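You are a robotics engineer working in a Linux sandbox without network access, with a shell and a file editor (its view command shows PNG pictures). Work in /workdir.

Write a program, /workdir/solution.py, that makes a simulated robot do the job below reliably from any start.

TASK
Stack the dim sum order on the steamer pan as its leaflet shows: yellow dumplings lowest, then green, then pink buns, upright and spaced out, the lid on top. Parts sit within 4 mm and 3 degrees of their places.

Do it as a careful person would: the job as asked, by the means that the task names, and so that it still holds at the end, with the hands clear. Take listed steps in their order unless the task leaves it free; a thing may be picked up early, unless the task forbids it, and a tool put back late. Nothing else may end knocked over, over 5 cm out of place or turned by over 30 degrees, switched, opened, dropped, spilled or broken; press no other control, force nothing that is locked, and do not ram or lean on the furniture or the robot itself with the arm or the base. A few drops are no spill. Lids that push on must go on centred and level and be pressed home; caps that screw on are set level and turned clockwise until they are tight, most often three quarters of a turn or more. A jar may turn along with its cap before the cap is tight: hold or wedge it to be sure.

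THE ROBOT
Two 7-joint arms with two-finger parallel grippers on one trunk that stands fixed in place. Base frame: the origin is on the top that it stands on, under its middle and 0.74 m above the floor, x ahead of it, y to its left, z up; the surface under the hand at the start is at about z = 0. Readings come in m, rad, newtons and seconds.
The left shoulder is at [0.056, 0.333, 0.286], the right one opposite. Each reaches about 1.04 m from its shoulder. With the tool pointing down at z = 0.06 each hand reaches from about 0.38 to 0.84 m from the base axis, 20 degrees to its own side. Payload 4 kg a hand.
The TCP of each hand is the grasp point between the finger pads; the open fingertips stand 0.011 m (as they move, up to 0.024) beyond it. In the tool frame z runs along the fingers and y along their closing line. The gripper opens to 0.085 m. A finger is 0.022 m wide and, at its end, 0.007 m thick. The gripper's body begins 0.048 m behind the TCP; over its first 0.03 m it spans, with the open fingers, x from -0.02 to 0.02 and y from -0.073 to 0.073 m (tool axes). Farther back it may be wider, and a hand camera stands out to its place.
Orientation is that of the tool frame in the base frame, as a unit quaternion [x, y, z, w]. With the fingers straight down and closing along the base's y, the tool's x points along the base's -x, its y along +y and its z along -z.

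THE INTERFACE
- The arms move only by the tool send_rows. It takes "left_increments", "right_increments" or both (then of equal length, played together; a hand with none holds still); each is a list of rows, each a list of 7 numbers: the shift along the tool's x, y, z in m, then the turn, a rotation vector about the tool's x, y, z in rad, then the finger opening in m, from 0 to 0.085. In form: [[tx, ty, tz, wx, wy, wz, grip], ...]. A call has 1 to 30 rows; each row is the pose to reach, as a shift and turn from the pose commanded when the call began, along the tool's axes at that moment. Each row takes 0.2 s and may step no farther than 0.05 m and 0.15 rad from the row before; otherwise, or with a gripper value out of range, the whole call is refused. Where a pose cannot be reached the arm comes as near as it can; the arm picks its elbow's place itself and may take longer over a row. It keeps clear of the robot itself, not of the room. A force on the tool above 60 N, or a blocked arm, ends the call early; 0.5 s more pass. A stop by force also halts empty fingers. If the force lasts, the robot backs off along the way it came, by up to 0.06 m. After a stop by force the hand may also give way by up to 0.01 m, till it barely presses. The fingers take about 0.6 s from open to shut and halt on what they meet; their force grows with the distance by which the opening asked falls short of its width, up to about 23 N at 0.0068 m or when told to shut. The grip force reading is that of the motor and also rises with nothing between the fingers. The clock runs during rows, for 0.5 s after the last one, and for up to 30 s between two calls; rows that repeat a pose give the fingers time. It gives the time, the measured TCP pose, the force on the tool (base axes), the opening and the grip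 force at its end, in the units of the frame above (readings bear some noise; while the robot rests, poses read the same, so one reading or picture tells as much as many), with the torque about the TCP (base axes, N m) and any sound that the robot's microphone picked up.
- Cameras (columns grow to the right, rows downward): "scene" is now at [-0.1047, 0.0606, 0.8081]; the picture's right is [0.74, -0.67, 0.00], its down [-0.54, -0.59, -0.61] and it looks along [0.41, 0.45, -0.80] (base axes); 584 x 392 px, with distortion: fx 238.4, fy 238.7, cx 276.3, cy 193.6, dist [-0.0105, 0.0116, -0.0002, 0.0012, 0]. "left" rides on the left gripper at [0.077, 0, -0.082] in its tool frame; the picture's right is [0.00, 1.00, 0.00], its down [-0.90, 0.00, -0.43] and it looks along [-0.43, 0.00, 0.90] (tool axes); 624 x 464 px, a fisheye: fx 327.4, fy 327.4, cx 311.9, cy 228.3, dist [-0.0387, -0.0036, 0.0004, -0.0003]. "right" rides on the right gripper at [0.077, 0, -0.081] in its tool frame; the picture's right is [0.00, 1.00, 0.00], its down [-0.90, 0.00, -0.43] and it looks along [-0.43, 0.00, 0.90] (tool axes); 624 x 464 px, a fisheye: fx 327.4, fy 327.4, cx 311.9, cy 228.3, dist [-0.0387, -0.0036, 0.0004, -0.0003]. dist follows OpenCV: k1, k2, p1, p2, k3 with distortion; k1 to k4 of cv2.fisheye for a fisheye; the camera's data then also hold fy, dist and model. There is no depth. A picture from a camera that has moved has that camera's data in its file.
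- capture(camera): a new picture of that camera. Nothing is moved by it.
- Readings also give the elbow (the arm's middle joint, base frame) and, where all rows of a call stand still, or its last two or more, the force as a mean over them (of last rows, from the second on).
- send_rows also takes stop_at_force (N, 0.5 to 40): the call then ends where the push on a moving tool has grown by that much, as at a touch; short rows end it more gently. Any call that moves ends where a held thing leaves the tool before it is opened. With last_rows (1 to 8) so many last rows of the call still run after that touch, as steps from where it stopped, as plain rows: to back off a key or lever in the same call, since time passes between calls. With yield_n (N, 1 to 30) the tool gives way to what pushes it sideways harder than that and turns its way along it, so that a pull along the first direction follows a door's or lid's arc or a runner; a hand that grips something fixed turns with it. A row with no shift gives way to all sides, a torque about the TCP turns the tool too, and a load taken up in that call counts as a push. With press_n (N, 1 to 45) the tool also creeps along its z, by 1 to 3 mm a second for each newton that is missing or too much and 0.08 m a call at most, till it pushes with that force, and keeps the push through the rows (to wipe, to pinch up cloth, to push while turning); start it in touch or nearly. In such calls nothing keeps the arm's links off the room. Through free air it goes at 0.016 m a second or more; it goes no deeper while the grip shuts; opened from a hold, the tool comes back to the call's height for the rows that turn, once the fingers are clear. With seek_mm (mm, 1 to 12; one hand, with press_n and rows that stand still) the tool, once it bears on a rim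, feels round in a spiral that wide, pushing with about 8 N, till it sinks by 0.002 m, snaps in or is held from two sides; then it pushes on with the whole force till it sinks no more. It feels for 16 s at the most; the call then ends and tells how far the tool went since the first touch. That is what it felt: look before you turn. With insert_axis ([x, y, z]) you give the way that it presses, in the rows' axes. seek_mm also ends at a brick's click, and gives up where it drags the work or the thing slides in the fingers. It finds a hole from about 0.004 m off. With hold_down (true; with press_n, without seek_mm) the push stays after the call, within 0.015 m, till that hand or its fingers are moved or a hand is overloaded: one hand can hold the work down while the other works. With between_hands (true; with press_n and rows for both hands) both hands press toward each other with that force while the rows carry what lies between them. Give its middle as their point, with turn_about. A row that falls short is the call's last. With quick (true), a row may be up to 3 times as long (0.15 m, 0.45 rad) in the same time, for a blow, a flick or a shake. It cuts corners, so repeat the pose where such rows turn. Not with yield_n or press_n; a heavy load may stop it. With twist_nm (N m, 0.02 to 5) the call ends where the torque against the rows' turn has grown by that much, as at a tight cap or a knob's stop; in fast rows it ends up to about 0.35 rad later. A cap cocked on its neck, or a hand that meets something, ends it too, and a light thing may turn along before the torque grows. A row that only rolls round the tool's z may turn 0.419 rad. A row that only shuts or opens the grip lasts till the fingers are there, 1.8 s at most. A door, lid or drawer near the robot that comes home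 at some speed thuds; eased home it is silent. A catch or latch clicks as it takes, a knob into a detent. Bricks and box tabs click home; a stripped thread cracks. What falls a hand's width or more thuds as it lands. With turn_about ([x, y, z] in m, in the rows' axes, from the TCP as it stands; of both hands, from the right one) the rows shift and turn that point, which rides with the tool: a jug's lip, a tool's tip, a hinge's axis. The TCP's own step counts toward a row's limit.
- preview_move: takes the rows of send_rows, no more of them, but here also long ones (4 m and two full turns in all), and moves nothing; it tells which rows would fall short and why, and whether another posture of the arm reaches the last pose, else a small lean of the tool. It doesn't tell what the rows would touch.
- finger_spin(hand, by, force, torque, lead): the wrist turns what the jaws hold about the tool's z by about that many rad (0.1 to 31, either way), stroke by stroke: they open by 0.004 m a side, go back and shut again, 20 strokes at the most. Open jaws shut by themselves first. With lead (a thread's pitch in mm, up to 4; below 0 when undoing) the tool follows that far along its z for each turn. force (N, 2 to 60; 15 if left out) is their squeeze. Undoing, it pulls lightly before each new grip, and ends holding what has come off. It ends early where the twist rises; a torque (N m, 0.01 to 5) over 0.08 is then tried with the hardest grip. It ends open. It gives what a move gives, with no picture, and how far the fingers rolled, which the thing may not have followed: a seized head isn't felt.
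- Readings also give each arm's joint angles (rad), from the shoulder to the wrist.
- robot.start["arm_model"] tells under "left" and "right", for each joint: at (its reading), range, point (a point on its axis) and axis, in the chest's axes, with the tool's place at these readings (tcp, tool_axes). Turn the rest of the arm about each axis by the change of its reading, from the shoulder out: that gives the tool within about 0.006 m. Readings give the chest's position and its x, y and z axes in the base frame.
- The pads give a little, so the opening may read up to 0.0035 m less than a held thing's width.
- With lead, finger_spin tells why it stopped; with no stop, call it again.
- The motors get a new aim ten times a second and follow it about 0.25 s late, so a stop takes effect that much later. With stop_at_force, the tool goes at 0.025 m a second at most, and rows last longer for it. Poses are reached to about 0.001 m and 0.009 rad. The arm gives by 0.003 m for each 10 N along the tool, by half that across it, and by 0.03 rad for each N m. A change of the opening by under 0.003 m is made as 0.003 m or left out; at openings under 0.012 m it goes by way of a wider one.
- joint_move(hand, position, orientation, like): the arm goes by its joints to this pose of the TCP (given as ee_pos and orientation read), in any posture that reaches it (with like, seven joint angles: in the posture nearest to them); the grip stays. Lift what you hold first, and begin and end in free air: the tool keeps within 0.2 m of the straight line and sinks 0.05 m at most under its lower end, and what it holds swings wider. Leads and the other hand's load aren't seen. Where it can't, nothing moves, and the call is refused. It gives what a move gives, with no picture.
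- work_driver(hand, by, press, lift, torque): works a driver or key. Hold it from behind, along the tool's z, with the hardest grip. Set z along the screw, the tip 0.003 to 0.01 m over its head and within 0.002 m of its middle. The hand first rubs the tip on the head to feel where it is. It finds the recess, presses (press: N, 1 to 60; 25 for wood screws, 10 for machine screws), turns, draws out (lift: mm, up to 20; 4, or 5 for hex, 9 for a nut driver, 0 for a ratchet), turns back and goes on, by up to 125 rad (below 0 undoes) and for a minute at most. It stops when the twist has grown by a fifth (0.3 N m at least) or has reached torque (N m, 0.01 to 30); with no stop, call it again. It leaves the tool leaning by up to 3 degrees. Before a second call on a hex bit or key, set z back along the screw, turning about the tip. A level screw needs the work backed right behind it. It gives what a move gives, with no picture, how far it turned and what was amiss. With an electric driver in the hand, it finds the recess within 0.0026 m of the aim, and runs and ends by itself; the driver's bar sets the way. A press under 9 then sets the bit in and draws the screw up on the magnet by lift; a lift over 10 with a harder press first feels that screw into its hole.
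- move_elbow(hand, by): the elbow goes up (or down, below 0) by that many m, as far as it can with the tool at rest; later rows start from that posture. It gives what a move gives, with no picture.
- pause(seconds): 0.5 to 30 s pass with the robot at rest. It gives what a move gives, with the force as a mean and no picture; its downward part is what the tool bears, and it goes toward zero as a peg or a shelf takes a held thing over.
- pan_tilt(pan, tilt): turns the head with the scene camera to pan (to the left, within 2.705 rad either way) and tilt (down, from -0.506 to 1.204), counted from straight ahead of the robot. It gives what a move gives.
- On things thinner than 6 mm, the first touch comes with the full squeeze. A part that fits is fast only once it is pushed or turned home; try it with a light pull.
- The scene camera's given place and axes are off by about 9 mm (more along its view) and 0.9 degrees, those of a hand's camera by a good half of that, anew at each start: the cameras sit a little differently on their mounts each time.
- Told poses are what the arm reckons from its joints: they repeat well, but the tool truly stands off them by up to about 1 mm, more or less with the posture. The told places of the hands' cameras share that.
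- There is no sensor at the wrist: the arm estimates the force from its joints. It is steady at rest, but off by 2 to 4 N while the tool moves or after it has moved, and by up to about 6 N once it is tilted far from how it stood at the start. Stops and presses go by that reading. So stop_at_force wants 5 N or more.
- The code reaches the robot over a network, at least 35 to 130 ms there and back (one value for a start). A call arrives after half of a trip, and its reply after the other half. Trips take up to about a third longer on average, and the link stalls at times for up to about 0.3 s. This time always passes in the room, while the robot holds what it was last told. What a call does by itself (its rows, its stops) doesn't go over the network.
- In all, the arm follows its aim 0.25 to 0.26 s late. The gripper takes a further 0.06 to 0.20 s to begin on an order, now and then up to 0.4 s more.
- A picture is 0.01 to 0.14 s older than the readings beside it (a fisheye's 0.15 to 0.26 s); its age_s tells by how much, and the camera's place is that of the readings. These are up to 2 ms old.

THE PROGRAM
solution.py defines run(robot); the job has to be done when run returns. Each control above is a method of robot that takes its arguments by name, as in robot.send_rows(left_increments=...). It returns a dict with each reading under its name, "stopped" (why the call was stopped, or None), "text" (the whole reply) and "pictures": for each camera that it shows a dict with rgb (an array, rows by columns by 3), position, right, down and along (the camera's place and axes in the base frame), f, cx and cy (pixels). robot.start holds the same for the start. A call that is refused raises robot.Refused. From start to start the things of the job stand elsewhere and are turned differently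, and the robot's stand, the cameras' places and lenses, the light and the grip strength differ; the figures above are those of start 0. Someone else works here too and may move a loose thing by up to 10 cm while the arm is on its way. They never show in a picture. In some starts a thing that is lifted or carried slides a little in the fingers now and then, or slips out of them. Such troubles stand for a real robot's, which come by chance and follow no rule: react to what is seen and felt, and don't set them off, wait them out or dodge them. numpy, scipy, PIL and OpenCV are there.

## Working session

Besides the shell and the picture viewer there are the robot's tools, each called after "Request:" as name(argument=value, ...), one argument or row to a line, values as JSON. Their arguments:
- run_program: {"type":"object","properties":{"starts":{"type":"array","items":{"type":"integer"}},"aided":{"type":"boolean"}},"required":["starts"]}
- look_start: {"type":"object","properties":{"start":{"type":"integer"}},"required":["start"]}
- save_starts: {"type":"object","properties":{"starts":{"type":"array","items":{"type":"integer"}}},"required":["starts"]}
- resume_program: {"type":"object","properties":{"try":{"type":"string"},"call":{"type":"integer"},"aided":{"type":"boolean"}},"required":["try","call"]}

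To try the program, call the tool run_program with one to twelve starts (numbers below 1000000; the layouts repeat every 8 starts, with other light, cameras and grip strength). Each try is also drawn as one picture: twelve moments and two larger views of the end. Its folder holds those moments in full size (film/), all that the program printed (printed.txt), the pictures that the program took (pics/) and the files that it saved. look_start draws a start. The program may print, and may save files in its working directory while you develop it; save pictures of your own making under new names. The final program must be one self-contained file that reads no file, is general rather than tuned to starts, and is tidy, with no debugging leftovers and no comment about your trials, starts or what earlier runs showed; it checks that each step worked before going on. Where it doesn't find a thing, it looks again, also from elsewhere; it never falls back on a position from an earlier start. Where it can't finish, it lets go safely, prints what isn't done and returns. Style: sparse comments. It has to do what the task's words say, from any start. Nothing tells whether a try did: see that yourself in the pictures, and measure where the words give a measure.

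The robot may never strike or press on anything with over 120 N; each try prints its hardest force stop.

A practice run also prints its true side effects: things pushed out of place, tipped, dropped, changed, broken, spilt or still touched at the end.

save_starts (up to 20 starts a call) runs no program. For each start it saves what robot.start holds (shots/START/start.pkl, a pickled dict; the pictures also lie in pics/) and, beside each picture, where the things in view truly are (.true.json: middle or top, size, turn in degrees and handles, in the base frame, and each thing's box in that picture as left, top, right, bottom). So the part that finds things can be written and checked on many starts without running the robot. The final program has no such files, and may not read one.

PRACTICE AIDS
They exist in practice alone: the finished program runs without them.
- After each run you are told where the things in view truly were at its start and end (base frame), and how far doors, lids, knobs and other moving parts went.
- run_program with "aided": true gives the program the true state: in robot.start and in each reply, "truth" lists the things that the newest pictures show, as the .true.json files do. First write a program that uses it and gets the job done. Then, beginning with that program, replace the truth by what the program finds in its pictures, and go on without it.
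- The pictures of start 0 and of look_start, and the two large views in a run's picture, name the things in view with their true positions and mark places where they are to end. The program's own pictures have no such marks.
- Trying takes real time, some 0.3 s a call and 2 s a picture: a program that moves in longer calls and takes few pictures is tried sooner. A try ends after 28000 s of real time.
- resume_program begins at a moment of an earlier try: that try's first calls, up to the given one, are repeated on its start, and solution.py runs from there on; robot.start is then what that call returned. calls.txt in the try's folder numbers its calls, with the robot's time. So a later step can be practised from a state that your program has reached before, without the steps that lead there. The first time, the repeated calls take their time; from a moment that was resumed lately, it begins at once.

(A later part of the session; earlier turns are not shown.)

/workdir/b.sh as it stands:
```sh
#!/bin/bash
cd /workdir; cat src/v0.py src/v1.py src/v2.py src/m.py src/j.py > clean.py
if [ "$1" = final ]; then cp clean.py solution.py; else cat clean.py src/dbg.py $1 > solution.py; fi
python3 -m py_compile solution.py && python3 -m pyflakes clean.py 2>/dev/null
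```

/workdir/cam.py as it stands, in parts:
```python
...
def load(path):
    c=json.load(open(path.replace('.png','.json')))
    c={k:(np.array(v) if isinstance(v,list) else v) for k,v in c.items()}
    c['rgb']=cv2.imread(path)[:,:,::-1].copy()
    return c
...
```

```bash
cd /workdir && cat src/m.py
```

```text
HIGH = 0.35


class Trouble(Exception):
    pass


def level(yaw):
    """Tool axes with the fingers straight down and the tool's x toward yaw."""
    x = heading(yaw)
    down = np.broadcast_to(-UP, x.shape)
    return np.stack([x, np.cross(down, x), down], -1)


def pose(yaw, tilt=0.0):
    """As level, with the fingertips leaning by tilt toward the tool's x."""
    tilt = np.asarray(tilt, float)
    return level(yaw) @ turn(np.stack([0 * tilt, tilt, 0 * tilt], -1))


def swing(start, end):
    """The shortest rotation vector from one direction to another."""
    axis = np.cross(start, end)
    size = np.linalg.norm(axis)
    return axis / max(size, 1e-9) * np.arctan2(size, np.dot(start, end))


def yaw_and_lean(axes):
    lean = swing(-UP, axes[:, 2])
    upright = turn(-lean) @ axes
    return bearing(upright[:, 0]), upright.T @ lean


def fingertip(opening):
    """How far the fingertips stand beyond the TCP."""
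    return np.sqrt(0.057 ** 2 - (opening / 2 - 0.005) ** 2) - 0.0325


def hand_balls(opening):
    """Balls (x, y, z, radius) that fill the hand, in the tool frame."""
    gap, tip = opening / 2, fingertip(opening)
    finger = [(x, gap + r, tip - back, r) for x in (-0.007, 0.007)
              for back, r in ((0.004, 0.004), (0.014, 0.0045), (0.026, 0.007))]
    finger += [(0, gap + 0.01, tip - 0.045, 0.016), (0, 0.03 + 0.55 * gap, -0.06, 0.021)]
    body = [(0, 0, -0.1, 0.045), (0, 0, -0.17, 0.048), (0, 0, -0.25, 0.048), (0.08, 0, -0.097, 0.03)]
    return np.array(finger + [(x, -y, z, r) for x, y, z, r in finger] + body)


def clearance(positions, axes, balls, solids):
    """The least distance from the balls to the solids, for each pose."""
    if not len(solids):
        return np.ones(len(positions))
    x, y, inner, outer, top = np.array(solids).T
    centres = (positions[:, None] + balls[:, :3] @ np.swapaxes(axes, -1, -2))[..., None, :]
    away = np.hypot(centres[..., 0] - x, centres[..., 1] - y)
    beside, above = np.maximum(away - outer, inner - away), centres[..., 2] - top
    gap = np.hypot(np.maximum(beside, 0), np.maximum(above, 0)) + np.minimum(np.maximum(beside, above), 0)
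    return (gap - balls[:, 3:]).min((1, 2))


class Arm:
    UPPER, FORE, HAND = 0.421, 0.314, 0.3095

    def __init__(self, robot, side, state):
        self.robot, self.side, self.state = robot, side, state
        self.sign = 1 if side == 'left' else -1
        self.shoulder = np.array(state['chest position']) + [0.056, 0.333 * self.sign, 0]
        self.grip = min(self.reading('opening'), 0.085)
        self.gain = self.mount = self.slipped_at = None

    def reading(self, name):
        return self.state[f'{self.side}_{name}']

    @property
    def position(self):
        return np.array(self.reading('ee_pos'))

    @property
    def axes(self):
        return Rotation.from_quat(self.reading('orientation')).as_matrix()

    def posture(self, positions, axes):
        """Stretch of the arm, its elbow's highest place, and the wrist's bend and twist there."""
        line = positions - self.HAND * axes[..., 2] - self.shoulder
        stretch = np.linalg.norm(line, axis=-1, keepdims=True)
        line = line / stretch
        above = UP - line * line[..., 2:]
        above /= np.linalg.norm(above, axis=-1, keepdims=True)
        along = np.minimum((self.UPPER ** 2 + stretch ** 2 - self.FORE ** 2) / (2 * stretch), self.UPPER)
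        elbow = line * along + above * np.sqrt(self.UPPER ** 2 - along ** 2)
        forearm = np.einsum('...i,...ij->...j', line * stretch - elbow, axes)
        bend = np.arctan2(np.hypot(forearm[..., 0], forearm[..., 1]), forearm[..., 2])
        return stretch[..., 0], self.shoulder + elbow, bend, np.arctan2(forearm[..., 1], forearm[..., 0])

    def side_of_twist(self):
        return 1 if self.posture(self.position, self.axes)[3] > 0 else -1

    def strain(self, positions, axes):
        """How awkward each pose is for the arm: about 1 if tiring, above 100 if out of reach."""
        stretch, _, bend, twist = self.posture(positions, axes)
        twist = np.abs(twist)
        beyond = (stretch > 0.722) | (stretch < 0.26) | (twist > 2.8) | (bend > 1.95) | (bend < 0.25)
        return (np.maximum(stretch - 0.66, 0) / 0.025) ** 2 + np.maximum(twist - 1.8, 0) ** 2 + 1000.0 * beyond

    def path(self, position, axes, step=0.04):
        """Poses from here to there: round the shoulder, never through the wrist's stop, eased at both ends."""
        ends = []
        for p, r in ((self.position, self.axes), (position, axes)):
            yaw, lean = yaw_and_lean(r)
            ends.append([bearing(p - self.shoulder), flat(p, self.shoulder), p[2], yaw, *lean])
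        first, last = np.array(ends)
        change = last - first
        change[0] = wrap(change[0])
        twisting = float(self.posture(position, axes)[3]) + self.sign * self.reading('joint angles')[6]
        change[3] = change[0] + twisting + wrap(change[3] - change[0] - twisting)
        length = np.linalg.norm([change[0] * max(first[1], last[1]), change[1], change[2]])
        count = max(length / step, np.linalg.norm(change[3:]) / 0.135, 0.01)
        weights = np.ones(int(np.ceil(count)))
        if count > 0.7:
            weights = np.concatenate([[0.3, 0.7], np.ones(max(int(np.ceil(count - 2)), 0)), [0.7, 0.3]])
        way = first + np.cumsum(weights)[:, None] / weights.sum() * change
        positions = self.shoulder * [1, 1, 0] + heading(way[:, 0]) * way[:, 1:2] + way[:, 2:3] * UP
        return positions, level(way[:, 3]) @ turn(way[:, 4:])

    def rows(self, positions, axes):
        shifts = (positions - self.position) @ self.axes
        turns = Rotation.from_matrix(self.axes.T @ axes).as_rotvec()
        return np.column_stack([shifts, turns, np.full(len(shifts), self.grip)]).tolist()

    def send(self, rows, **options):
        self.state.update(self.robot.send_rows(**{f'{self.side}_increments': rows}, **options))
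        stopped = self.state['stopped'] or ''
        if ('limit' in stopped or 'blocked' in stopped) and any(rows[-1][:6]):
            raise Trouble(stopped)
        return stopped

    def go(self, position, axes=None, step=0.04, within=0.0015, wary=False):
        """Moves to the pose; with wary, it gives up and tells so where what is held seems to leave."""
        position, axes = np.array(position, float), self.axes if axes is None else axes
        tries = 0
        while tries < 4:
            miss = np.linalg.norm(position - self.position)
            skew = Rotation.from_matrix(self.axes.T @ axes).magnitude()
            if miss < (within if tries else within / 4) and skew < 8 * within:
                break
            positions, frames = self.path(position, axes, step)
            if 'held thing' in self.send(self.rows(positions[:22], frames[:22])):
                self.slipped_at = self.position
                if wary:
                    return False
            tries += 1 if len(positions) <= 22 and not self.state['stopped'] else 0.25
        if np.linalg.norm(position - self.position) > max(within, 0.004):
            raise Trouble(f'the {self.side} hand cannot reach {np.round(position, 3)}')
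        return True

    def touch(self, position, force, step=0.002):
        """Creeps toward position; tells whether the tool met something."""
        count = int(np.clip(np.ceil(np.linalg.norm(position - self.position) / step), 1, 30))
        positions = np.linspace(self.position, position, count + 1)[1:]
        return 'force' in self.send(self.rows(positions, np.stack([self.axes] * count)), stop_at_force=force)

    def set_grip(self, opening, rows=2):
        self.grip = float(np.clip(opening, 0, 0.085))
        for _ in range(3):
            if not self.send([[0.0] * 6 + [self.grip]] * rows):
                return

    def nudge(self):
        """Shuts the fingers by their least step, which is also their gentlest."""
        before = self.reading('opening')
        for step in (0.0021, 0.0024, 0.0027, 0.003):
            self.grip = before - step
            self.send([[0.0] * 6 + [self.grip]])
            if before - self.reading('opening') > 0.001:
                return

    def unwind(self):
        """Brings the joints back to their plain posture, high up in free air."""
        position, axes = self.position, self.axes
        self.go(at(position, max(position[2], HIGH + 0.02)), within=0.03)
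        like = np.array(self.reading('joint angles'))
        like[:3] = -self.sign * bearing(position - self.shoulder), 0.4, 0.0
        like[4:] = 0.0, abs(like[5]), -self.sign * self.posture(position, axes)[3]
        self.state.update(self.robot.joint_move(hand=self.side, position=self.position.tolist(),
                                                orientation=list(self.reading('orientation')), like=like.tolist()))
        self.go(at(position, self.position[2]), axes, within=0.004)
        self.go(position, axes)

    def raise_elbow(self):
        highest = self.posture(self.position, self.axes)[1]
        if np.linalg.norm(highest - self.reading('elbow')) > 0.07:
            rise = float(highest[2] - self.reading('elbow')[2])
            try:
                self.state.update(self.robot.move_elbow(hand=self.side, by=max(rise, 0) + 0.02))
            except self.robot.Refused:
                pass
        if abs(self.reading('joint angles')[2]) > 1.4:
            self.unwind()

    def view(self):
        self.state.update(self.robot.capture(camera=self.side))
        view = View(self.state['pictures'][self.side], self.gain, self.mount)
        view.hide_fingers(self.position, self.axes, self.reading('opening'))
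        self.gain = view.gain
        return view
```

```bash
cd /workdir && sed -n 1,300p src/j.py
```

```text
CAMERA = np.array([0.077, 0.0, -0.082])
YAWS = np.radians(np.arange(0, 360, 7.5))


def grid(*values):
    return [v.ravel() for v in np.meshgrid(*values, indexing='ij')]


class Job:
    def __init__(self, robot):
        self.robot, self.state = robot, dict(robot.start)
        self.arms = [Arm(robot, side, self.state) for side in ('left', 'right')]
        self.arm = None
        self.loose, self.stack = [], []
        self.load = self.origin = None
        self.direction = 0.0
        self.todo = 'the whole order'

    # Moving among the things

    def solids(self, *without):
        return [thing.solid() for thing in self.loose + self.stack if thing not in without]

    def balls(self):
        balls = hand_balls(self.arm.grip)
        return balls if self.load is None else np.concatenate([balls, self.load])

    def outside(self, positions, axes, balls):
        """How far the hand reaches, low down, out of the area that the job's things are seen to fill."""
        solids = np.array(self.solids())
        if not len(solids):
            return np.zeros(len(positions))
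        normals = heading(YAWS[::2])[:, :2]
        border = (solids[:, :2] @ normals.T + solids[:, 3:4]).max(0)
        centres = positions[:, None] + balls[:, :3] @ np.swapaxes(axes, -1, -2)
        out = (centres[..., :2] @ normals.T - border).max(-1) + balls[:, 3] - 0.35 * centres[..., 2]
        return np.maximum(out * (centres[..., 2] - balls[:, 3] < 0.3), 0).max(1)

    def cost(self, positions, axes, balls, solids, room=0.02):
        gap = clearance(positions, axes, balls, solids)
        return (self.arm.strain(positions, axes) + 6 * np.maximum(1 - gap / room, 0) ** 2 + 150 * (gap < 0)
                + (self.outside(positions, axes, balls) / 0.025) ** 2)

    def turning(self, positions, axes):
        now = self.arm.posture(self.arm.position, self.arm.axes)[3]
        return 0.25 * np.abs(self.arm.posture(positions, axes)[3] - now)

    def travel(self, position, axes, step=0.04):
        """Up, across above everything on the way, and down."""
        arm = self.arm
        positions, frames = arm.path(position, axes, 0.015)
        lifts = np.arange(min(position[2], arm.position[2]), 0.5, 0.01)
        needed = min(0.018, *clearance(positions[[0, -1]], frames[[0, -1]], self.balls(), self.solids())) - 0.001
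        high = max(position[2], arm.position[2]) >= HIGH - 0.02
        for lift in lifts:
            raised = np.column_stack([positions[:, :2], np.maximum(positions[:, 2], lift)])
            if clearance(raised, frames, self.balls(), self.solids()).min() >= max(needed, 0.008):
                break
        if high and self.outside(raised, frames, self.balls()).max() > 0 or not self.loose + self.stack:
            lift = max(lift, HIGH - 0.02)
        far = flat(position, arm.position) > 0.03
        arm.go(at(arm.position, max(lift, arm.position[2])), step=step, within=0.008)
        if far and flat(position, arm.shoulder) > flat(arm.position, arm.shoulder):
            arm.raise_elbow()
        if lift > position[2] + 0.002:
            arm.go(at(position, lift), axes, step, within=0.008)
        arm.go(position, axes, step)
        if far:
            arm.raise_elbow()

    def look(self, target, height, twist=None, aside=0.0):
        """A picture of target from about height above it, with open fingers."""
        yaws, tilts, heights = grid(YAWS, np.arange(0, 0.81, 0.1), height + np.array([0, 0.03, 0.06, 0.1]))
        axes = pose(yaws, tilts)
        rays = axes @ [-0.24, aside, 0.97]
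        positions = target + rays / rays[:, 2:] * heights[:, None] - axes @ CAMERA
        cost = self.cost(positions, axes, hand_balls(0.085), self.solids()) + 25 * (heights - height)
        cost += 2 * tilts + 8 * np.maximum(tilts - 0.45, 0)
        if twist is None:
            cost += self.turning(positions, axes)
        else:
            cost += 2 * np.abs(self.arm.posture(positions, axes)[3] - twist)
        best = cost.argmin()
        if cost[best] > 100:
            return None
        if clearance(self.arm.position[None], self.arm.axes[None], hand_balls(0.085), self.solids())[0] < 0.01:
            self.arm.go(self.arm.position + 0.04 * UP, within=0.008)
        self.arm.grip = 0.085
        self.travel(positions[best], axes[best])
        return self.arm.view()

    # Finding the things

    def hints(self):
        """Rough places of the job's things in the head camera's pictures."""
        picture = self.robot.start['pictures']['scene']
        for pan in (0.0, 0.9, -0.9, None):
            view, middle = View(picture), np.array([0.4, 0.0, 0.06])
            rims = [c for shape in (BASKET, PAN) for c in spot_rims(view, shape, middle, 0.75, 0.47, 0.004)]
            if rims:
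                food = [c for kind, c in spot_food(view, at(rims[0], TRAY_FLOOR), 0.75, 0.003) if kind is GREEN]
                return [c for c in rims if flat(c, rims[0]) < 0.45] + food
            if pan is not None:
                self.state.update(self.robot.pan_tilt(pan=pan, tilt=0.95))
                picture = self.robot.capture(camera='scene')['pictures']['scene']
        raise Trouble('no basket or pan is in sight')

    def take_arm(self, arm, places):
        """Swings the other arm away from places and works with this one."""
        other = self.arms[arm is self.arms[0]]
        for each in self.arms:
            each.go(at(each.position, max(HIGH, each.position[2])), within=0.008)
        for angle in np.arange(0.8, 1.7, 0.2):
            spot = at(other.shoulder + 0.42 * heading(other.sign * angle), HIGH + 0.03)
            if all(flat(spot, place) > 0.38 for place in places):
                break
        other.go(spot, level(other.sign * angle), within=0.02)
        other.raise_elbow()
        self.arm = arm

    def note(self, things):
        for thing in things:
            near = 0.025 if isinstance(thing.shape, Dumpling) else 0.1
            if all(flat(thing.centre, part.centre) > 0.08 for part in self.stack):
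                self.loose = [old for old in self.loose if isinstance(old.shape, Dumpling) != (near < 0.1)
                              or flat(old.centre, thing.centre) > near] + [thing]

    def note_view(self, view):
        """Notes what lies below the camera, well in view."""
        half = min(0.9 * view.position[2], 0.36)
        self.note(find_parts(view, view.position, half) + find_food(view, at(view.position, TRAY_FLOOR), half))

    def of_kind(self, shape):
        return [thing for thing in self.loose if thing.shape is shape]

    def search(self, wanted, places):
        """Looks down from above places, then farther around, until so many of each shape are known."""
        places, seen = [at(p, 0.05) for p in places], []
        middle = np.mean(places, axis=0)
        places += [middle + r * heading(a) for r in (0.2, 0.36) for a in YAWS[::6]]
        for place in places:
            if all(len(self.of_kind(shape)) >= count for shape, count in wanted.items()):
                return
            if all(flat(place, old) > 0.12 for old in seen) and place[0] > 0.1:
                view = self.look(place, 0.39)
                seen.append(place)
                if view:
                    self.note_view(view)
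        missing = [shape.name for shape, count in wanted.items() if len(self.of_kind(shape)) < count]
        if missing:
            raise Trouble('not found: ' + ', '.join(missing))

    def tune_camera(self, place):
        """Finds the hand camera's mount from pictures of the rims near place."""
        for _ in range(2):
            views = [self.look(at(place, 0.05), 0.39)]
            parts = find_parts(views[0], place, 0.35, least=0.25) if views[0] else []
            if not parts:
                raise Trouble('no rim is in sight of the hand')
            self.note(parts)
            middle = np.mean([part.centre for part in parts], axis=0)
            target = min(parts, key=lambda part: flat(part.centre, middle) - 0.2 * (part.shape is PAN)).centre
            way = self.arm.side_of_twist()
            for height, twist, aside in ((0.16, 1.9, 0), (0.22, 0, 0.6), (0.22, 0, -0.6), (0.16, -1.9, 0)):
                views.append(self.look(target, height, way * twist, aside))
            views = [view for view in views if view]
            self.arm.mount = calibrate(views)
            if self.arm.mount is not None:
                self.loose = []
                for view in views:
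                    view.set_mount(self.arm.mount)
                    self.note_view(view)
                return
        raise Trouble('the hand camera could not be tuned')

    def survey(self):
        hints = self.hints()
        middle = (np.min(hints, axis=0) + np.max(hints, axis=0)) / 2
        self.take_arm(min(self.arms, key=lambda arm: max(flat(arm.shoulder, c) for c in hints)), hints)
        self.tune_camera(middle)
        wanted = {PAN: 1, BASKET: len(ORDER), LID: 1, **{kind: len(slots) for kind, slots in ORDER}}
        self.search(wanted, sorted(hints, key=lambda c: -flat(c, middle)))
        # The slats lie along the board, whose x runs from the baskets to the food.
        yaws = np.array([basket.yaw for basket in self.of_kind(BASKET)])
        yaw = yaws[np.abs(wrap(yaws[:, None] - yaws, np.pi)).sum(1).argmin()]
        yaw += np.median(wrap(yaws - yaw, np.pi))
        way = (np.mean([t.centre for t in self.loose if isinstance(t.shape, Dumpling)], axis=0)
               - np.mean([t.centre for t in self.of_kind(BASKET)], axis=0))
        self.direction = yaw if way @ heading(yaw) > 0 else yaw + np.pi
        pan = self.locate_part(PAN, middle)
        pan = self.gauge(PAN, pan.centre) or pan
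        self.loose = [thing for thing in self.loose if thing.shape is not PAN]
        self.stack = [pan]

    def gauge(self, shape, seat):
        """The part at seat, as the mean of two pictures from opposite sides; as first seen if it is not level there."""
        parts, side = [], self.arm.side_of_twist()
        for twist in (1.5 * side, -1.5 * side):
            view = self.look(seat, 0.18, twist)
            part = view and measure_part(view, shape, seat, True, reaches=WIDE)
            if part and abs(part.centre[2] - seat[2]) < 0.0035 and part.axes[2, 2] > np.cos(0.04):
                part = measure_part(view, shape, at(part.centre, seat[2]))
            parts += [part] if part else []
        level_parts = [part for part in parts if part.centre[2] == seat[2]]
        if not level_parts:
            return parts[0] if parts else None
        first, last = level_parts[0], level_parts[-1]
        if flat(first.centre, last.centre) > 0.005:
            return last
        return Thing(shape, (first.centre + last.centre) / 2, first.yaw + wrap(last.yaw - first.yaw, np.pi / 2) / 2)

    def find_top(self, view, half):
        """Measures the top of the stack anew; gives where this picture shows it, or None."""
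        top = self.stack[-1]
        for guess in [top.centre] + spot_rims(view, top.shape, top.centre, half):
            fit = Fit(view, top.shape, guess)
            if fit.support > 0.6 and fit.visible > 0.3:
                shift = fit.centre - top.centre
                moved = np.linalg.norm(shift) > 0.004
                for thing in self.stack if moved else [top]:
                    thing.centre = thing.centre + shift * (1 if moved else 0.25 * fit.visible ** 2)
                return fit.centre
        return None

    def look_at_stack(self, twist=None):
        """A close picture of the stack, and by how much it shows things off their places."""
        for height in (0.18, 0.3, 0.18):
            old = self.stack[-1].centre
            view = self.look(old, height, twist)
            seen = self.find_top(view, 0.13) if view else None
            if seen is not None and flat(seen, old) < 0.03 and height < 0.2:
                return view, seen - self.stack[-1].centre
        raise Trouble('the stack is not in sight')

    # Baskets and lid

    def seat(self, shape):
        """Where the next part's rim belongs: on the top one, as near the pan's axis as the nesting allows."""
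        top = self.stack[-1].centre
        inward = at(self.stack[0].centre - top, 0)
        return top + inward * min(1, 0.0013 / (np.linalg.norm(inward) + 1e-9)) + (shape.below - NEST) * UP

    def locate_part(self, shape, near):
        """The nearest loose part of this shape, freshly measured."""
        for _ in range(4):
            self.search({shape: 1}, [near])
            old = min(self.of_kind(shape), key=lambda thing: flat(thing.centre, near))
            view = self.look(old.centre, 0.2)
            self.loose.remove(old)
            found = find_parts(view, old.centre, 0.14, (shape,)) if view else []
            self.note(found)
            for thing in found:
                if thing in self.loose and flat(thing.centre, old.centre) < 0.03:
                    return thing
        raise Trouble(f'no {shape.name} stays in sight')

    def grasps(self, part):
        """Tool poses that pinch a basket's wall or the lid's handle, and the opening to come with."""
        if part.shape is LID:
            axes = part.axes @ level(part.yaw + np.array([0, np.pi]))
            return np.stack([part.centre + part.axes @ [0, 0, 0.0425]] * 2), axes, 0.04
        yaws, sides = grid(YAWS, np.array([-1, 1]))
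        axes = part.axes @ level(yaws)
        return part.centre + axes[:, :, 1] * sides[:, None] * WALL_RADIUS + 0.002 * axes[:, :, 2], axes, 0.03

    def setting(self, part, positions, axes):
        """Tool poses that put part, as held in the given poses, on its seat."""
        change = turn(wrap(self.direction - part.yaw, np.pi) * UP) @ turn(swing(part.axes[:, 2], UP))
        return self.seat(part.shape) + (positions - part.centre) @ change.T, change @ axes

    def hovers(self, part, position, axes):
        """Poses beside a setting pose from which the camera sees the stack past the held part."""
        offset = (part.centre - self.arm.position) @ self.arm.axes
        sides = [np.sign(offset[1])] if part.shape is BASKET else [1, -1]
        return np.array([position + axes @ [-0.045, 0.12 * side, 0] + 0.04 * UP for side in sides])

    def pick_part(self, part):
        """Pinches part; gives its fit as seen in the hand, or None if it is not there."""
        arm = self.arm
        positions, axes, opening = self.grasps(part)
        ends, end_axes = self.setting(part, positions, axes)
        balls = hand_balls(opening)
        below = [thing for thing in self.stack if flat(thing.centre, part.centre) < 0.05]
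        cost = self.cost(positions, axes, balls, self.solids(part, *below)) + self.turning(positions, axes)
        cost += arm.strain(ends + 0.04 * UP, end_axes) + arm.strain(positions + 0.08 * UP, axes)
        cost += 6 * np.linalg.norm((positions - self.stack[0].centre)[:, :2], axis=1)
        best = cost.argmin()
        if cost[best] > 100:
            raise Trouble(f'the {part.shape.name} cannot be reached')
        position, axes = positions[best], axes[best]
        arm.grip = opening
        self.travel(position + 0.045 * UP, axes)
        check = measure_part(arm.view(), part.shape, part.centre, axes=part.axes, least=0.45)
        if not check or flat(check.centre, part.centre) > 0.004:
            return None
        if arm.touch(position, 12, 0.005) and np.linalg.norm(position - arm.position) > 0.004:
            arm.go(arm.position + 0.05 * UP)
            return None
```

```bash
cd /workdir && sed -n 300,580p src/j.py; cat src/dbg.py; cat ev.py
```

```text
            return None
        arm.go(position, axes)
        arm.set_grip(0.0, 3)
        view = arm.view()
        resting, held = (measure_part(view, part.shape, part.centre, loose, part.axes, least=0.45)
                         for loose in (False, True))
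        if not (resting and held and 0.003 < arm.reading('opening') < 0.016):
            arm.set_grip(opening)
            arm.go(arm.position + 0.05 * UP)
            return None
        self.origin = arm.position, arm.axes, opening
        turned = wrap(resting.yaw - check.yaw, np.pi / 2)
        pinched = arm.position + turn(turned * UP) @ (part.centre - arm.position)
        part.centre = pinched + arm.axes[:, 0] * ((resting.centre - pinched) @ arm.axes[:, 0]) / 2
        part.yaw += wrap(resting.yaw - part.yaw, np.pi / 2)
        held.yaw = part.yaw + wrap(held.yaw - part.yaw, np.pi / 2)
        return held

    def carry_part(self, part, first):
        """Brings the held part to the stack and seats it; tells whether it stayed in the hand."""
        arm, shape = self.arm, part.shape
        period = np.pi if shape is BASKET else np.pi / 2

        def in_tool(thing):
            return (thing.centre - arm.position) @ arm.axes, arm.axes.T @ thing.axes, arm.axes.T @ heading(thing.yaw)

        def in_base(centre, axes, line):
            return Thing(shape, arm.position + arm.axes @ centre, bearing(arm.axes @ line), arm.axes @ axes)

        known, seen = in_tool(part), in_tool(first)
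        now = known
        ring = np.concatenate([(shape.radius - 0.01) * heading(YAWS[::3]), [[0, 0, 0]]]) - (shape.below - 0.01) * UP
        self.load = np.column_stack([known[0] + ring @ known[1].T, np.full(len(ring), 0.01)])
        arm.go(arm.position + 0.03 * UP, step=0.012, within=0.004)
        for attempt in range(4):
            held = in_base(*now)
            position, axes = self.setting(held, arm.position, arm.axes)
            hovers = self.hovers(held, position, axes)
            hovers = np.concatenate([hovers + lift * UP for lift in (0, 0.02, 0.04, 0.06)])
            cost = self.cost(hovers, np.stack([axes] * len(hovers)), self.balls(), self.solids())
            self.travel(hovers[(cost + 10 * hovers[:, 2]).argmin()], axes, 0.03)
            view = arm.view()
            expected = in_base(*now)
            last = measure_part(view, shape, expected.centre, True, expected.axes, WIDE, 0.45)
            if arm.reading('opening') < 0.002 or last is None:
                return False
            # The two fits in the hand share their bias, so their difference is how the part slid.
            last.yaw = expected.yaw + wrap(last.yaw - expected.yaw, period)
            centre, frame, line = in_tool(last)
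            lean, spin = swing(seen[1][:, 2], frame[:, 2]), swing(seen[2], line)
            slid = np.linalg.norm(centre - seen[0]) > 0.0025 or np.linalg.norm([lean, spin], axis=1).max() > 0.03
            if slid:
                now = known[0] + centre - seen[0], turn(lean) @ known[1], turn(spin) @ known[2]
            view.hide_part(last)
            before = self.stack[-1].centre
            if self.find_top(view, 0.13) is None or flat(before, self.stack[-1].centre) > 0.004:
                continue
            position, axes = self.setting(in_base(*now), arm.position, arm.axes)
            self.travel(position + 0.027 * UP, axes, 0.025)
            arm.go(position + 0.011 * UP, axes, 0.008, within=0.0006)
            # It is let go just short of its seat: a held part drags along what it touches.
            arm.touch(position + (0.001 if slid else 0.002) * UP, 7)
            if arm.position[2] < position[2] + 0.0045 or attempt == 3:
                return True
            arm.go(position + 0.03 * UP, axes, 0.012)
        raise Trouble('the stack is not in sight')

    def stack_part(self, shape):
        part = None
        for attempt in range(8):
            part = part or self.locate_part(shape, self.stack[0].centre)
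            first = self.pick_part(part)
            if first:
                self.loose = [thing for thing in self.loose if thing is not part]
                placed = self.carry_part(part, first)
                self.load = self.origin = None
                self.arm.set_grip(self.arm.reading('opening') + 0.006)
                self.arm.set_grip(0.022 if shape is BASKET else 0.03, 3)
                self.arm.go(self.arm.position + 0.045 * UP, step=0.02, within=0.004)
                if not placed:
                    part = None
                    continue
            elif flat(part.centre, self.stack[0].centre) > 0.05:
                part = None
                continue
            seat = self.seat(shape)
            self.loose = [thing for thing in self.loose if thing is not part] + [Thing(shape, seat)]
            part = self.gauge(shape, seat)
            self.loose.pop()
            if part is None:
                continue
            if (part.centre[2] == seat[2] and flat(part.centre, self.stack[0].centre) < 0.003
                    and abs(wrap(part.yaw - self.direction, np.pi)) < np.radians(2.2)):
                self.stack.append(part)
                return
            self.loose.append(part)
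        raise Trouble(f'the {shape.name} does not sit in its place')

    # Dumplings

    def slots(self, angles):
        middle = at((self.stack[0].centre + self.stack[-1].centre) / 2, self.stack[-1].centre[2] - SLATS_BELOW_RIM)
        return middle + SLOT_RADIUS * heading(self.direction + np.radians(angles))

    def basket_solids(self, inside):
        top = self.stack[-1].centre
        wall = [top[0], top[1], 0.067, 0.076, top[2]]
        return [thing.solid() for thing in self.loose + inside] + [wall]

    def pinch(self, kind, foot, axes, drop=0.0):
        """TCP positions that hold a dumpling with the fingertips just above its foot."""
        along = axes[..., 2]
        middle, upright = 0.45 * kind.height, -along[..., 2:]
        tip = 0.0035 + 0.011 * np.sqrt(1 - np.minimum(upright, 1) ** 2)
        return foot + (middle + drop) * UP + along * ((middle - tip) / upright - fingertip(kind.width))

    def plan_dumpling(self, food, slots, inside):
        """The tool's axes at the pick and at the set-down, and the slot's index, with the least cost."""
        kind, tilts = food.shape, np.arange(0, 0.51, 0.05)
        yaws, leans = grid(YAWS, tilts)
        axes = pose(yaws, leans)
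        others = [thing for thing in inside if thing is not food]
        around = self.basket_solids(others) if food in inside else self.solids(food)
        picks = self.pinch(kind, food.centre, axes)
        pick = self.cost(picks, axes, hand_balls(kind.width + 0.012), around, 0.008) + self.turning(picks, axes)
        pick = (pick + self.arm.strain(picks + 0.07 * UP, axes)).reshape(len(YAWS), -1)
        places = []
        for slot in slots:
            sets = self.pinch(kind, slot, axes)
            cost = self.cost(sets, axes, hand_balls(kind.width + 0.008), self.basket_solids(others), 0.008)
            places.append(cost + self.arm.strain(sets + 0.07 * UP, axes) + 0.5 * self.turning(sets, axes))
        place = np.reshape(places, (-1, len(tilts)))
        total = pick.min(0) + place.min(0) + 5 * tilts
        best = total.argmin()
        if total[best] > 100:
            raise Trouble(f'a {kind.name} dumpling cannot be reached')
        index, yaw = divmod(place[:, best].argmin(), len(YAWS))
        return pose(YAWS[pick[:, best].argmin()], tilts[best]), pose(YAWS[yaw], tilts[best]), index

    def holds(self, view, kind, grip, slide=0.006):
        """Whether the picture shows the dumpling between the fingers, give or take a slide."""
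        foot = self.arm.position + self.arm.axes @ grip[0]
        for slid in (0, slide):
            fit = Fit(view, kind, foot - slid * UP, (0.005, 0.003, 0.0015), self.arm.axes @ grip[1])
            if fit.support > 0.42 and flat(fit.centre, foot) < 0.003 + slide:
                return True
        return False

    def move_dumpling(self, food, angles, inside, squeeze):
        """Takes food to the best of these slots; tells how it went."""
        arm, kind = self.arm, food.shape
        axes, end_axes, index = self.plan_dumpling(food, self.slots(angles), inside)
        arm.grip = kind.width + 0.012
        rise = 0.075 if food in inside else 0.06
        self.travel(self.pinch(kind, food.centre, axes) + rise * UP, axes)
        view = arm.view()
        fit = Fit(view, kind, food.centre, (0.005, 0.003, 0.0015))
        if food not in inside:
            self.loose.remove(food)
            self.note(find_food(view, food.centre, 0.13))
        if fit.support < 0.5 or flat(fit.centre, food.centre) > 0.006:
            return 'moved'
        self.loose = [thing for thing in self.loose if flat(thing.centre, fit.centre) > 0.02]
        position = self.pinch(kind, fit.centre, axes)
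        entry = position - axes[:, 2] * (kind.height + 0.002)
        arm.go(entry, axes, 0.02, within=0.003)
        check = Fit(arm.view(), kind, fit.centre, (0.005, 0.003, 0.0015))
        if check.support < 0.42 or flat(check.centre, fit.centre) > 0.0025:
            arm.go(entry + 0.03 * UP, within=0.004)
            self.loose += [] if food in inside else [Thing(kind, fit.centre)]
            return 'moved'
        arm.go(position, axes, 0.012, within=0.0007)
        arm.set_grip(kind.width * (1 - squeeze) + 0.006, 1)
        arm.nudge()
        arm.nudge()
        self.origin = position, axes, kind.width + 0.012
        grip = (fit.centre - arm.position) @ arm.axes * [1, 0, 1], arm.axes.T
        arm.go(position + (rise - 0.01) * UP, axes, 0.012, within=0.004)
        if not self.holds(arm.view(), kind, grip):
            self.loose += [] if food in inside else [Thing(kind, fit.centre)]
            return 'missed'
        self.load = np.array([[*(grip[0] + grip[1] @ UP * kind.radius), kind.radius]])
        for _ in range(3):
            slot = self.slots(angles)[index]
            self.travel(slot - end_axes @ grip[0] + 0.068 * UP, end_axes, 0.03)
            view = arm.view()
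            if not self.holds(view, kind, grip):
                return 'lost'
            if self.find_top(view, 0.13) is not None and flat(slot, self.slots(angles)[index]) < 0.004:
                break
        position = self.slots(angles)[index] - end_axes @ grip[0] + 0.0008 * UP
        return 'set' if self.set_down(kind, grip, position, end_axes) else 'lost'

    def set_down(self, kind, grip, position, axes):
        """Lowers the held dumpling and lets go; tells whether it stayed in the fingers until then."""
        arm, held = self.arm, True
        near = position - axes[:, 2] * 0.012
        for goal, step, within in ((near + 0.026 * UP, 0.015, 0.003), (near, 0.015, 0.0007), (position, 0.005, 0.001)):
            while held:
                arrived = arm.go(goal, axes, step, within, wary=True)
                if not arrived or within > 0.002:
                    held = self.holds(arm.view(), kind, grip, min(arm.position[2] - position[2], 0.012) / 2)
                if arrived:
                    break
        arm.set_grip(kind.width + 0.008)
        arm.go(near + 0.055 * UP, axes, 0.015, within=0.004)
        return held

    def look_inside(self, kind, angles, count):
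        """The dumplings that stand in the top basket; looks from more sides if they are fewer than count."""
        inside = []
        for twist in (None, 0.0, 1.8, -1.8):
            view, bias = self.look_at_stack(twist)
            floor = self.stack[-1].centre - SLATS_BELOW_RIM * UP
            for thing in find_food(view, floor, 0.07, [(kind, slot) for slot in self.slots(angles)]):
                thing.centre -= bias
                if flat(thing.centre, floor) < 0.06 and all(flat(thing.centre, t.centre) > 0.02 for t in inside):
                    inside.append(thing)
            if len(inside) >= count:
                break
        return inside

    def fill(self, kind, angles):
        angles, squeeze, inside = np.array(angles), 0.065, []
        for _ in range(3 * len(angles) + 8):
            slots = self.slots(angles)
            gaps = np.array([[flat(food.centre, slot) for slot in slots] for food in inside]).reshape(-1, len(slots))
            free = ~(gaps < 0.0023).any(0)
            if not free.any():
                return
            strays = [food for food, gap in zip(inside, gaps) if gap.min() >= 0.0023]
            if strays:
                food = strays[0]
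                free = np.arange(len(slots)) == np.argmin([flat(food.centre, s) for s in slots] + 1.0 * ~free)
            else:
                self.search({kind: 1}, [thing.centre for thing in self.loose] + [slots[0]])
                food = max(self.of_kind(kind), key=lambda thing: flat(thing.centre, self.arm.shoulder))
            outcome = self.move_dumpling(food, angles[free], inside, squeeze)
            self.load = self.origin = None
            squeeze = min(squeeze + 0.012, 0.1) if outcome == 'missed' else 0.065
            if outcome in ('set', 'lost') or strays:
                inside = self.look_inside(kind, angles, len(inside) + (outcome == 'set' and not strays))
        raise Trouble(f'the {kind.name} dumplings are not all in their places')

    # The whole job

    def work(self):
        self.survey()
        for number, (kind, angles) in enumerate(ORDER, 1):
            self.todo = f'basket {number} and all above it'
            self.stack_part(BASKET)
            self.todo = f'the {kind.name} dumplings and all above them'
            self.fill(kind, angles)
        self.todo = 'the lid'
        self.stack_part(LID)

    def withdraw(self):
        """Puts back what the hand still holds and raises it."""
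        if self.origin:
            position, axes, opening = self.origin
            self.travel(position + 0.03 * UP, axes, 0.025)
            self.arm.touch(position, 6)
            self.arm.set_grip(opening)
        if self.arm:
            self.arm.go(at(self.arm.position, max(self.arm.position[2], HIGH)), within=0.02)


def run(robot):
    job = Job(robot)
    try:
        job.work()
        print('The order is stacked.')
    except (Trouble, robot.Refused) as trouble:
        print(f'Not done: {job.todo} ({trouble}).')
    try:
        job.withdraw()
    except (Trouble, robot.Refused):
        print('The hand could not be raised.')


import pickle, traceback, time as _time
LOG=[]; TR={}
def _name(t): return {'pork':'yellow','chive':'green','peach':'pink'}.get(t['name'].split()[0],t['name'].split()[-1])
def _r(x,k=1000,n=1): return np.round(np.array(x,float)*k,n).tolist()
def _truth(state,name,p):
    c=[t for t in state.get('truth') or [] if _name(t)==name]
    if not c: return None
    off={'basket':.028,'lid':-.0095,'pan':.02}
    P=lambda t:np.array(t['centre'])+UP*off.get(name,-t['size'][2]/2)
    t=min(c,key=lambda t:np.linalg.norm(P(t)-p))
    return 'true-est %s yaw %s tilt %s'%(_r(P(t)-p),t['yaw'],t['tilt'])
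def _wrap(cls,name,fn):
    old=getattr(cls,name)
    def new(self,*a,**k):
        r=old(self,*a,**k); fn(self,r,*a,**k); return r
    setattr(cls,name,new)
OUT=[]
def _p(self,*a): OUT.append(' '.join(map(str,('%6.1f'%self.state['time_s'],*a))))
def _view(self,v):
    import sys
    who=sys._getframe(2).f_code.co_name+'/'+sys._getframe(3).f_code.co_name
    pic={k:x for k,x in v.picture.items() if k!='rgb'}; pic['png']=cv2.imencode('.png',np.asarray(v.picture['rgb']))[1]
    LOG.append((who,pic,self.state.get('truth'),(self.position,self.axes),self.reading('opening'),self.state['time_s'],self.mount,self.gain))
_wrap(Arm,'view',_view)
def _send(self,r,rows,**k):
    hi=self.posture(self.position,self.axes)[1]; d=np.linalg.norm(hi-self.reading('elbow')); TR['elbow']=max(TR.get('elbow',0),d); TR['calls']=TR.get('calls',0)+1
    if r and 'changed' not in r and not ('held thing' in r and not any(rows[0][:6])): _p(self,'STOP',r[:70],'rows',len(rows),'grip',_r(self.grip),_r(self.reading('opening')))
    if 'short' in self.state['text'] or 'fell' in self.state['text']: _p(self,'SHORT',[l for l in self.state['text'].split('\n') if 'short' in l or 'fell' in l][0][:200])
    snd=[l for l in self.state['text'].split('\n') if 'sound' in l.lower() or 'thud' in l]
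    if snd: _p(self,'SOUND',snd[0][:120])
_wrap(Arm,'send',_send)
_re=Arm.raise_elbow
def _raise(self):
    d=lambda:np.linalg.norm(self.posture(self.position,self.axes)[1]-self.reading('elbow'))
    a,t,p=d(),self.state['time_s'],self.position; _re(self)
    if a>.07 and (d()>.07 or a>.13 or np.linalg.norm(p-self.position)>.002): _p(self,'elbow',self.side,_r([a,d()],n=0),'dt %.1f'%(self.state['time_s']-t),'shift',_r(self.position-p),_r(self.reading('joint angles'),1,2))
Arm.raise_elbow=_raise
_wrap(Arm,'unwind',lambda s,r:_p(s,'UNWIND',s.side,_r(s.reading('joint angles'),1,2)))
_wrap(Job,'tune_camera',lambda s,r,*a:_p(s,'mount',s.arm.side,_r(s.arm.mount),len(s.loose)))
_wrap(Job,'survey',lambda s,r:_p(s,'survey dir %.1f'%np.degrees(s.direction),'pan',_r(s.stack[0].centre),len(s.loose),'pics',len(LOG)))
_wrap(Job,'pick_part',lambda s,r,p:r is None and _p(s,'pick failed',p.shape.name))
_wrap(Job,'stack_part',lambda s,r,sh:_p(s,'STACKED',sh.name,_r(s.stack[-1].centre-s.stack[0].centre),'%.1f'%np.degrees(wrap(s.stack[-1].yaw-s.direction,np.pi)),_truth(s.state,sh.name,s.stack[-1].centre)))
_wrap(Arm,'touch',lambda s,r,p,f,*a:f<10 and s.position[2]-p[2]>.0015 and _p(s,'touch',r,_r(s.position-p),s.reading('contact_force')))
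_mp=measure_part
def measure_part(view,shape,guess,loose=False,*a,**k):
    r=_mp(view,shape,guess,loose,*a,**k)
    if loose and (r is None or np.linalg.norm(r.centre-guess)>.0045 or r.axes[2,2]<.9986): _p(TR['job'],'  loose',shape.name,r and (_r(r.centre-guess),_r(r.axes[:2,2],57.3),round(float(np.degrees(r.yaw)%180),1),'s%.2f'%r.fit.support),r and _truth(TR['job'].state,shape.name,r.centre))
    return r
_wrap(Job,'move_dumpling',lambda s,r,f,an,ins,sq:(r!='set' or f in ins) and _p(s,f.shape.name,r,'from',_r(f.centre,n=0),'tilt %.2f'%np.arccos(min(1,-s.arm.axes[2,2])),'sq %.3f'%sq,'stray' if f in ins else ''))
_ho=Job.holds
def _holds(s,view,kind,grip,*a):
    r=_ho(s,view,kind,grip,*a); t=_truth(s.state,kind.name,s.arm.position+s.arm.axes@grip[0])
    if not r or (t and (max(map(abs,eval(t[9:t.index(']')+1])))>2.2 or int(t.split()[-1])>3)): _p(s,'   holds',r,t,'op',_r(s.arm.reading('opening')-kind.width))
    return r
Job.holds=_holds
def _fill(s,r,kind,angles):
    fs=find_food(View_last[0],s.stack[-1].centre-SLATS_BELOW_RIM*UP,.07)
    _p(s,'filled',kind.name,[round(min([flat(f.centre,x) for f in fs]+[.099])*1e3,1) for x in s.slots(angles)],[_truth(s.state,kind.name,x)[9:].split(' yaw')[0] for x in s.slots(angles)] if s.state.get('truth') else '')
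View_last=[None]
_wrap(Job,'look_at_stack',lambda s,r,*a:View_last.__setitem__(0,r[0]))
_wrap(Job,'fill',_fill)
_ji=Job.__init__
def _init(s,robot): _ji(s,robot); TR['job']=s
Job.__init__=_init
_run=run
def run(robot):
    try: _run(robot)
    except Exception: print(traceback.format_exc()[-900:])
    open('notes.txt','w').write('\n'.join(OUT)+'\n'); print('end t',TR['job'].state['time_s'],'calls',TR.get('calls'),'pics',len(LOG),'elbow %.3f'%TR.get('elbow',0))
    pickle.dump(LOG,open('log.pkl','wb'))
import pickle,sys,glob,numpy as np,re
N={'pork':'y','chive':'g','peach':'p'}
def ev(d):
    L=pickle.load(open(d+'/log.pkl','rb')); S={}; F={}
    for who,pic,tr,(p,R),op,t,mount,gain in L:
        cur={}
        for u in tr or []:
            n=N.get(u['name'].split()[0],u['name'].split()[-1]); c=np.array(u['centre'])*1e3
            k='pan' if n=='pan' else {73:'b1',122:'b2',171:'b3',222:'lid'}.get(round(c[2])) if n in('basket','lid') else None
            if k and (k=='pan' or 'pan' in S and np.hypot(*(c[:2]-S['pan'][0]))<20): S[k]=(c[:2],u['yaw'])
            if n in 'ygp' and 'pan' in S and np.hypot(*(c[:2]-S['pan'][0]))<70 and abs(c[2]-{'y':71,'g':122,'p':173}[n])<3: cur.setdefault(n,[]).append((c[:2],u['tilt']))
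        for n,v in cur.items():
            if len(v)>=len(F.get(n,[])): F[n]=v
    if 'pan' not in S: return 'no truth'
    P,Y=S['pan']; o=[]
    for k in('b1','b2','b3','lid'):
        if k in S: o.append('%s(%+d,%+d|%+d)'%(k,*np.round(S[k][0]-P),(S[k][1]-Y+90)%180-90))
    for n,b,A in(('y','b1',(45,135,225,315)),('g','b2',(90,210,330)),('p','b3',(90,210,330))):
        if n in F and b in S:
            e=[]
            for C,y in((P,Y),S[b]):
                y=Y+(y-Y+90)%180-90; a=np.radians(y+np.array(A)); sl=C+34.3*np.c_[np.cos(a),np.sin(a)]
                e.append(max(np.linalg.norm(sl-c,axis=1).min() for c,_ in F[n]))
            o.append('%s%d %.1f/%.1f t%d'%(n,len(F[n]),*e,max(t for _,t in F[n])))
    return ' '.join(o)
for r in sys.argv[1:]:
    for d in sorted(glob.glob(f'runs/{r}_*'),key=lambda d:int(re.findall(r'start(\d+)',d)[0])):
        try: print(d[5:].ljust(14),ev(d))
        except Exception as e: print(d,repr(e))
```

```bash
cd /workdir && ./b.sh && cp -r src src_028 && ls shots/5 shots/5/pics && python3 -c "
import json,glob
for s in (5,13,21,29,4):
    for f in sorted(glob.glob(f'shots/{s}/pics/*scene*.true.json')):
        d=json.load(open(f))
        d=d if isinstance(d,list) else d.get('things',d)
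        print(s,[ (t['name'][:18],t['centre'],t['yaw'],t['tilt']) for t in d if 'leaf' in t['name'] or (s==5 and 'dumpl' not in t['name'] and 'bun' not in t['name'])])
"
```

```text
(no output)
```

Request:
look_start(
  start=61,
)

```text
time_s: 0.0
left_ee_pos: [0.4994, 0.585, 0.2736]
left_orientation: [0.0, 1.0, -0.001, -0.001]
left_contact_force: [0.0, 0.0, 0.0]
left_ft_torque: [0.0, 0.0, 0.0]
left_opening: 0.0853
left_grip_force: 0.1
left_joint angles: [-0.216, 0.529, 0.536, 1.312, -0.265, 1.372, -2.398]
left_elbow: [0.2692, 0.3821, 0.6469]
right_ee_pos: [0.3706, 0.0652, 0.2657]
right_orientation: [0.0, 1.0, 0.0, 0.0]
right_contact_force: [0.0, 0.0, 0.0]
right_ft_torque: [0.0, 0.0, 0.0]
right_opening: 0.0853
right_grip_force: 0.1
right_joint angles: [0.913, 0.492, 0.016, 1.34, -0.007, 1.309, 2.244]
right_elbow: [0.1861, -0.1763, 0.6569]
chest position: [-0.0, -0.0001, 0.2858]
chest axes: [[1.0, -0.0003, 0.0], [0.0003, 1.0, 0.0], [0.0, 0.0, 1.0]]
head pan, tilt: [0.431, 0.862]
pictures: runs/028_start61/pics/000_scene.png, runs/028_start61/pics/000_right.png, runs/028_start61/pics/000_left.png
```

```bash
cd /workdir; ./b.sh; cp -r src src_028; ls shots/5 shots/5/pics; python3 -c "
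import json,glob
for s in (5,13,21,29,4):
    for f in sorted(glob.glob(f'shots/{s}/pics/*scene*.true.json')):
        d=json.load(open(f))
        d=d if isinstance(d,list) else d.get('things',d)
        print(s,[ (t['name'][:18],t['centre'],t['size'],t['yaw'],t['tilt']) for t in d if 'leaf' in t['name'] or (s==5 and 'dumpl' not in t['name'] and 'bun' not in t['name'])])
"; python3 -c "
import cv2,numpy as np
a=[cv2.imread(f'runs/028_start61/pics/000_{n}.png') for n in ('scene','left','right')]
a=[cv2.resize(x,(800,int(800*x.shape[0]/x.shape[1]))) for x in a]
print([x.shape for x in a])
h=max(x.shape[0] for x in a)
a=[np.pad(x,((0,h-x.shape[0]),(0,0),(0,0))) for x in a]
cv2.imwrite('v/a.png',np.vstack([np.hstack(a[:2]),np.hstack([a[2],a[2]*0])]))
"
```

```text
shots/5:
pics
start.pkl

shots/5/pics:
000_left.json
000_left.png
000_left.true.json
000_right.json
000_right.png
000_right.true.json
000_scene.json
000_scene.png
000_scene.true.json
[(536, 800, 3), (594, 800, 3), (594, 800, 3)]Traceback (most recent call last):
  File "<string>", line 7, in <module>
    print(s,[ (t['name'][:18],t['centre'],t['size'],t['yaw'],t['tilt']) for t in d if 'leaf' in t['name'] or (s==5 and 'dumpl' not in t['name'] and 'bun' not in t['name'])])
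                                          ~^^^^^^^^
KeyError: 'size'
```

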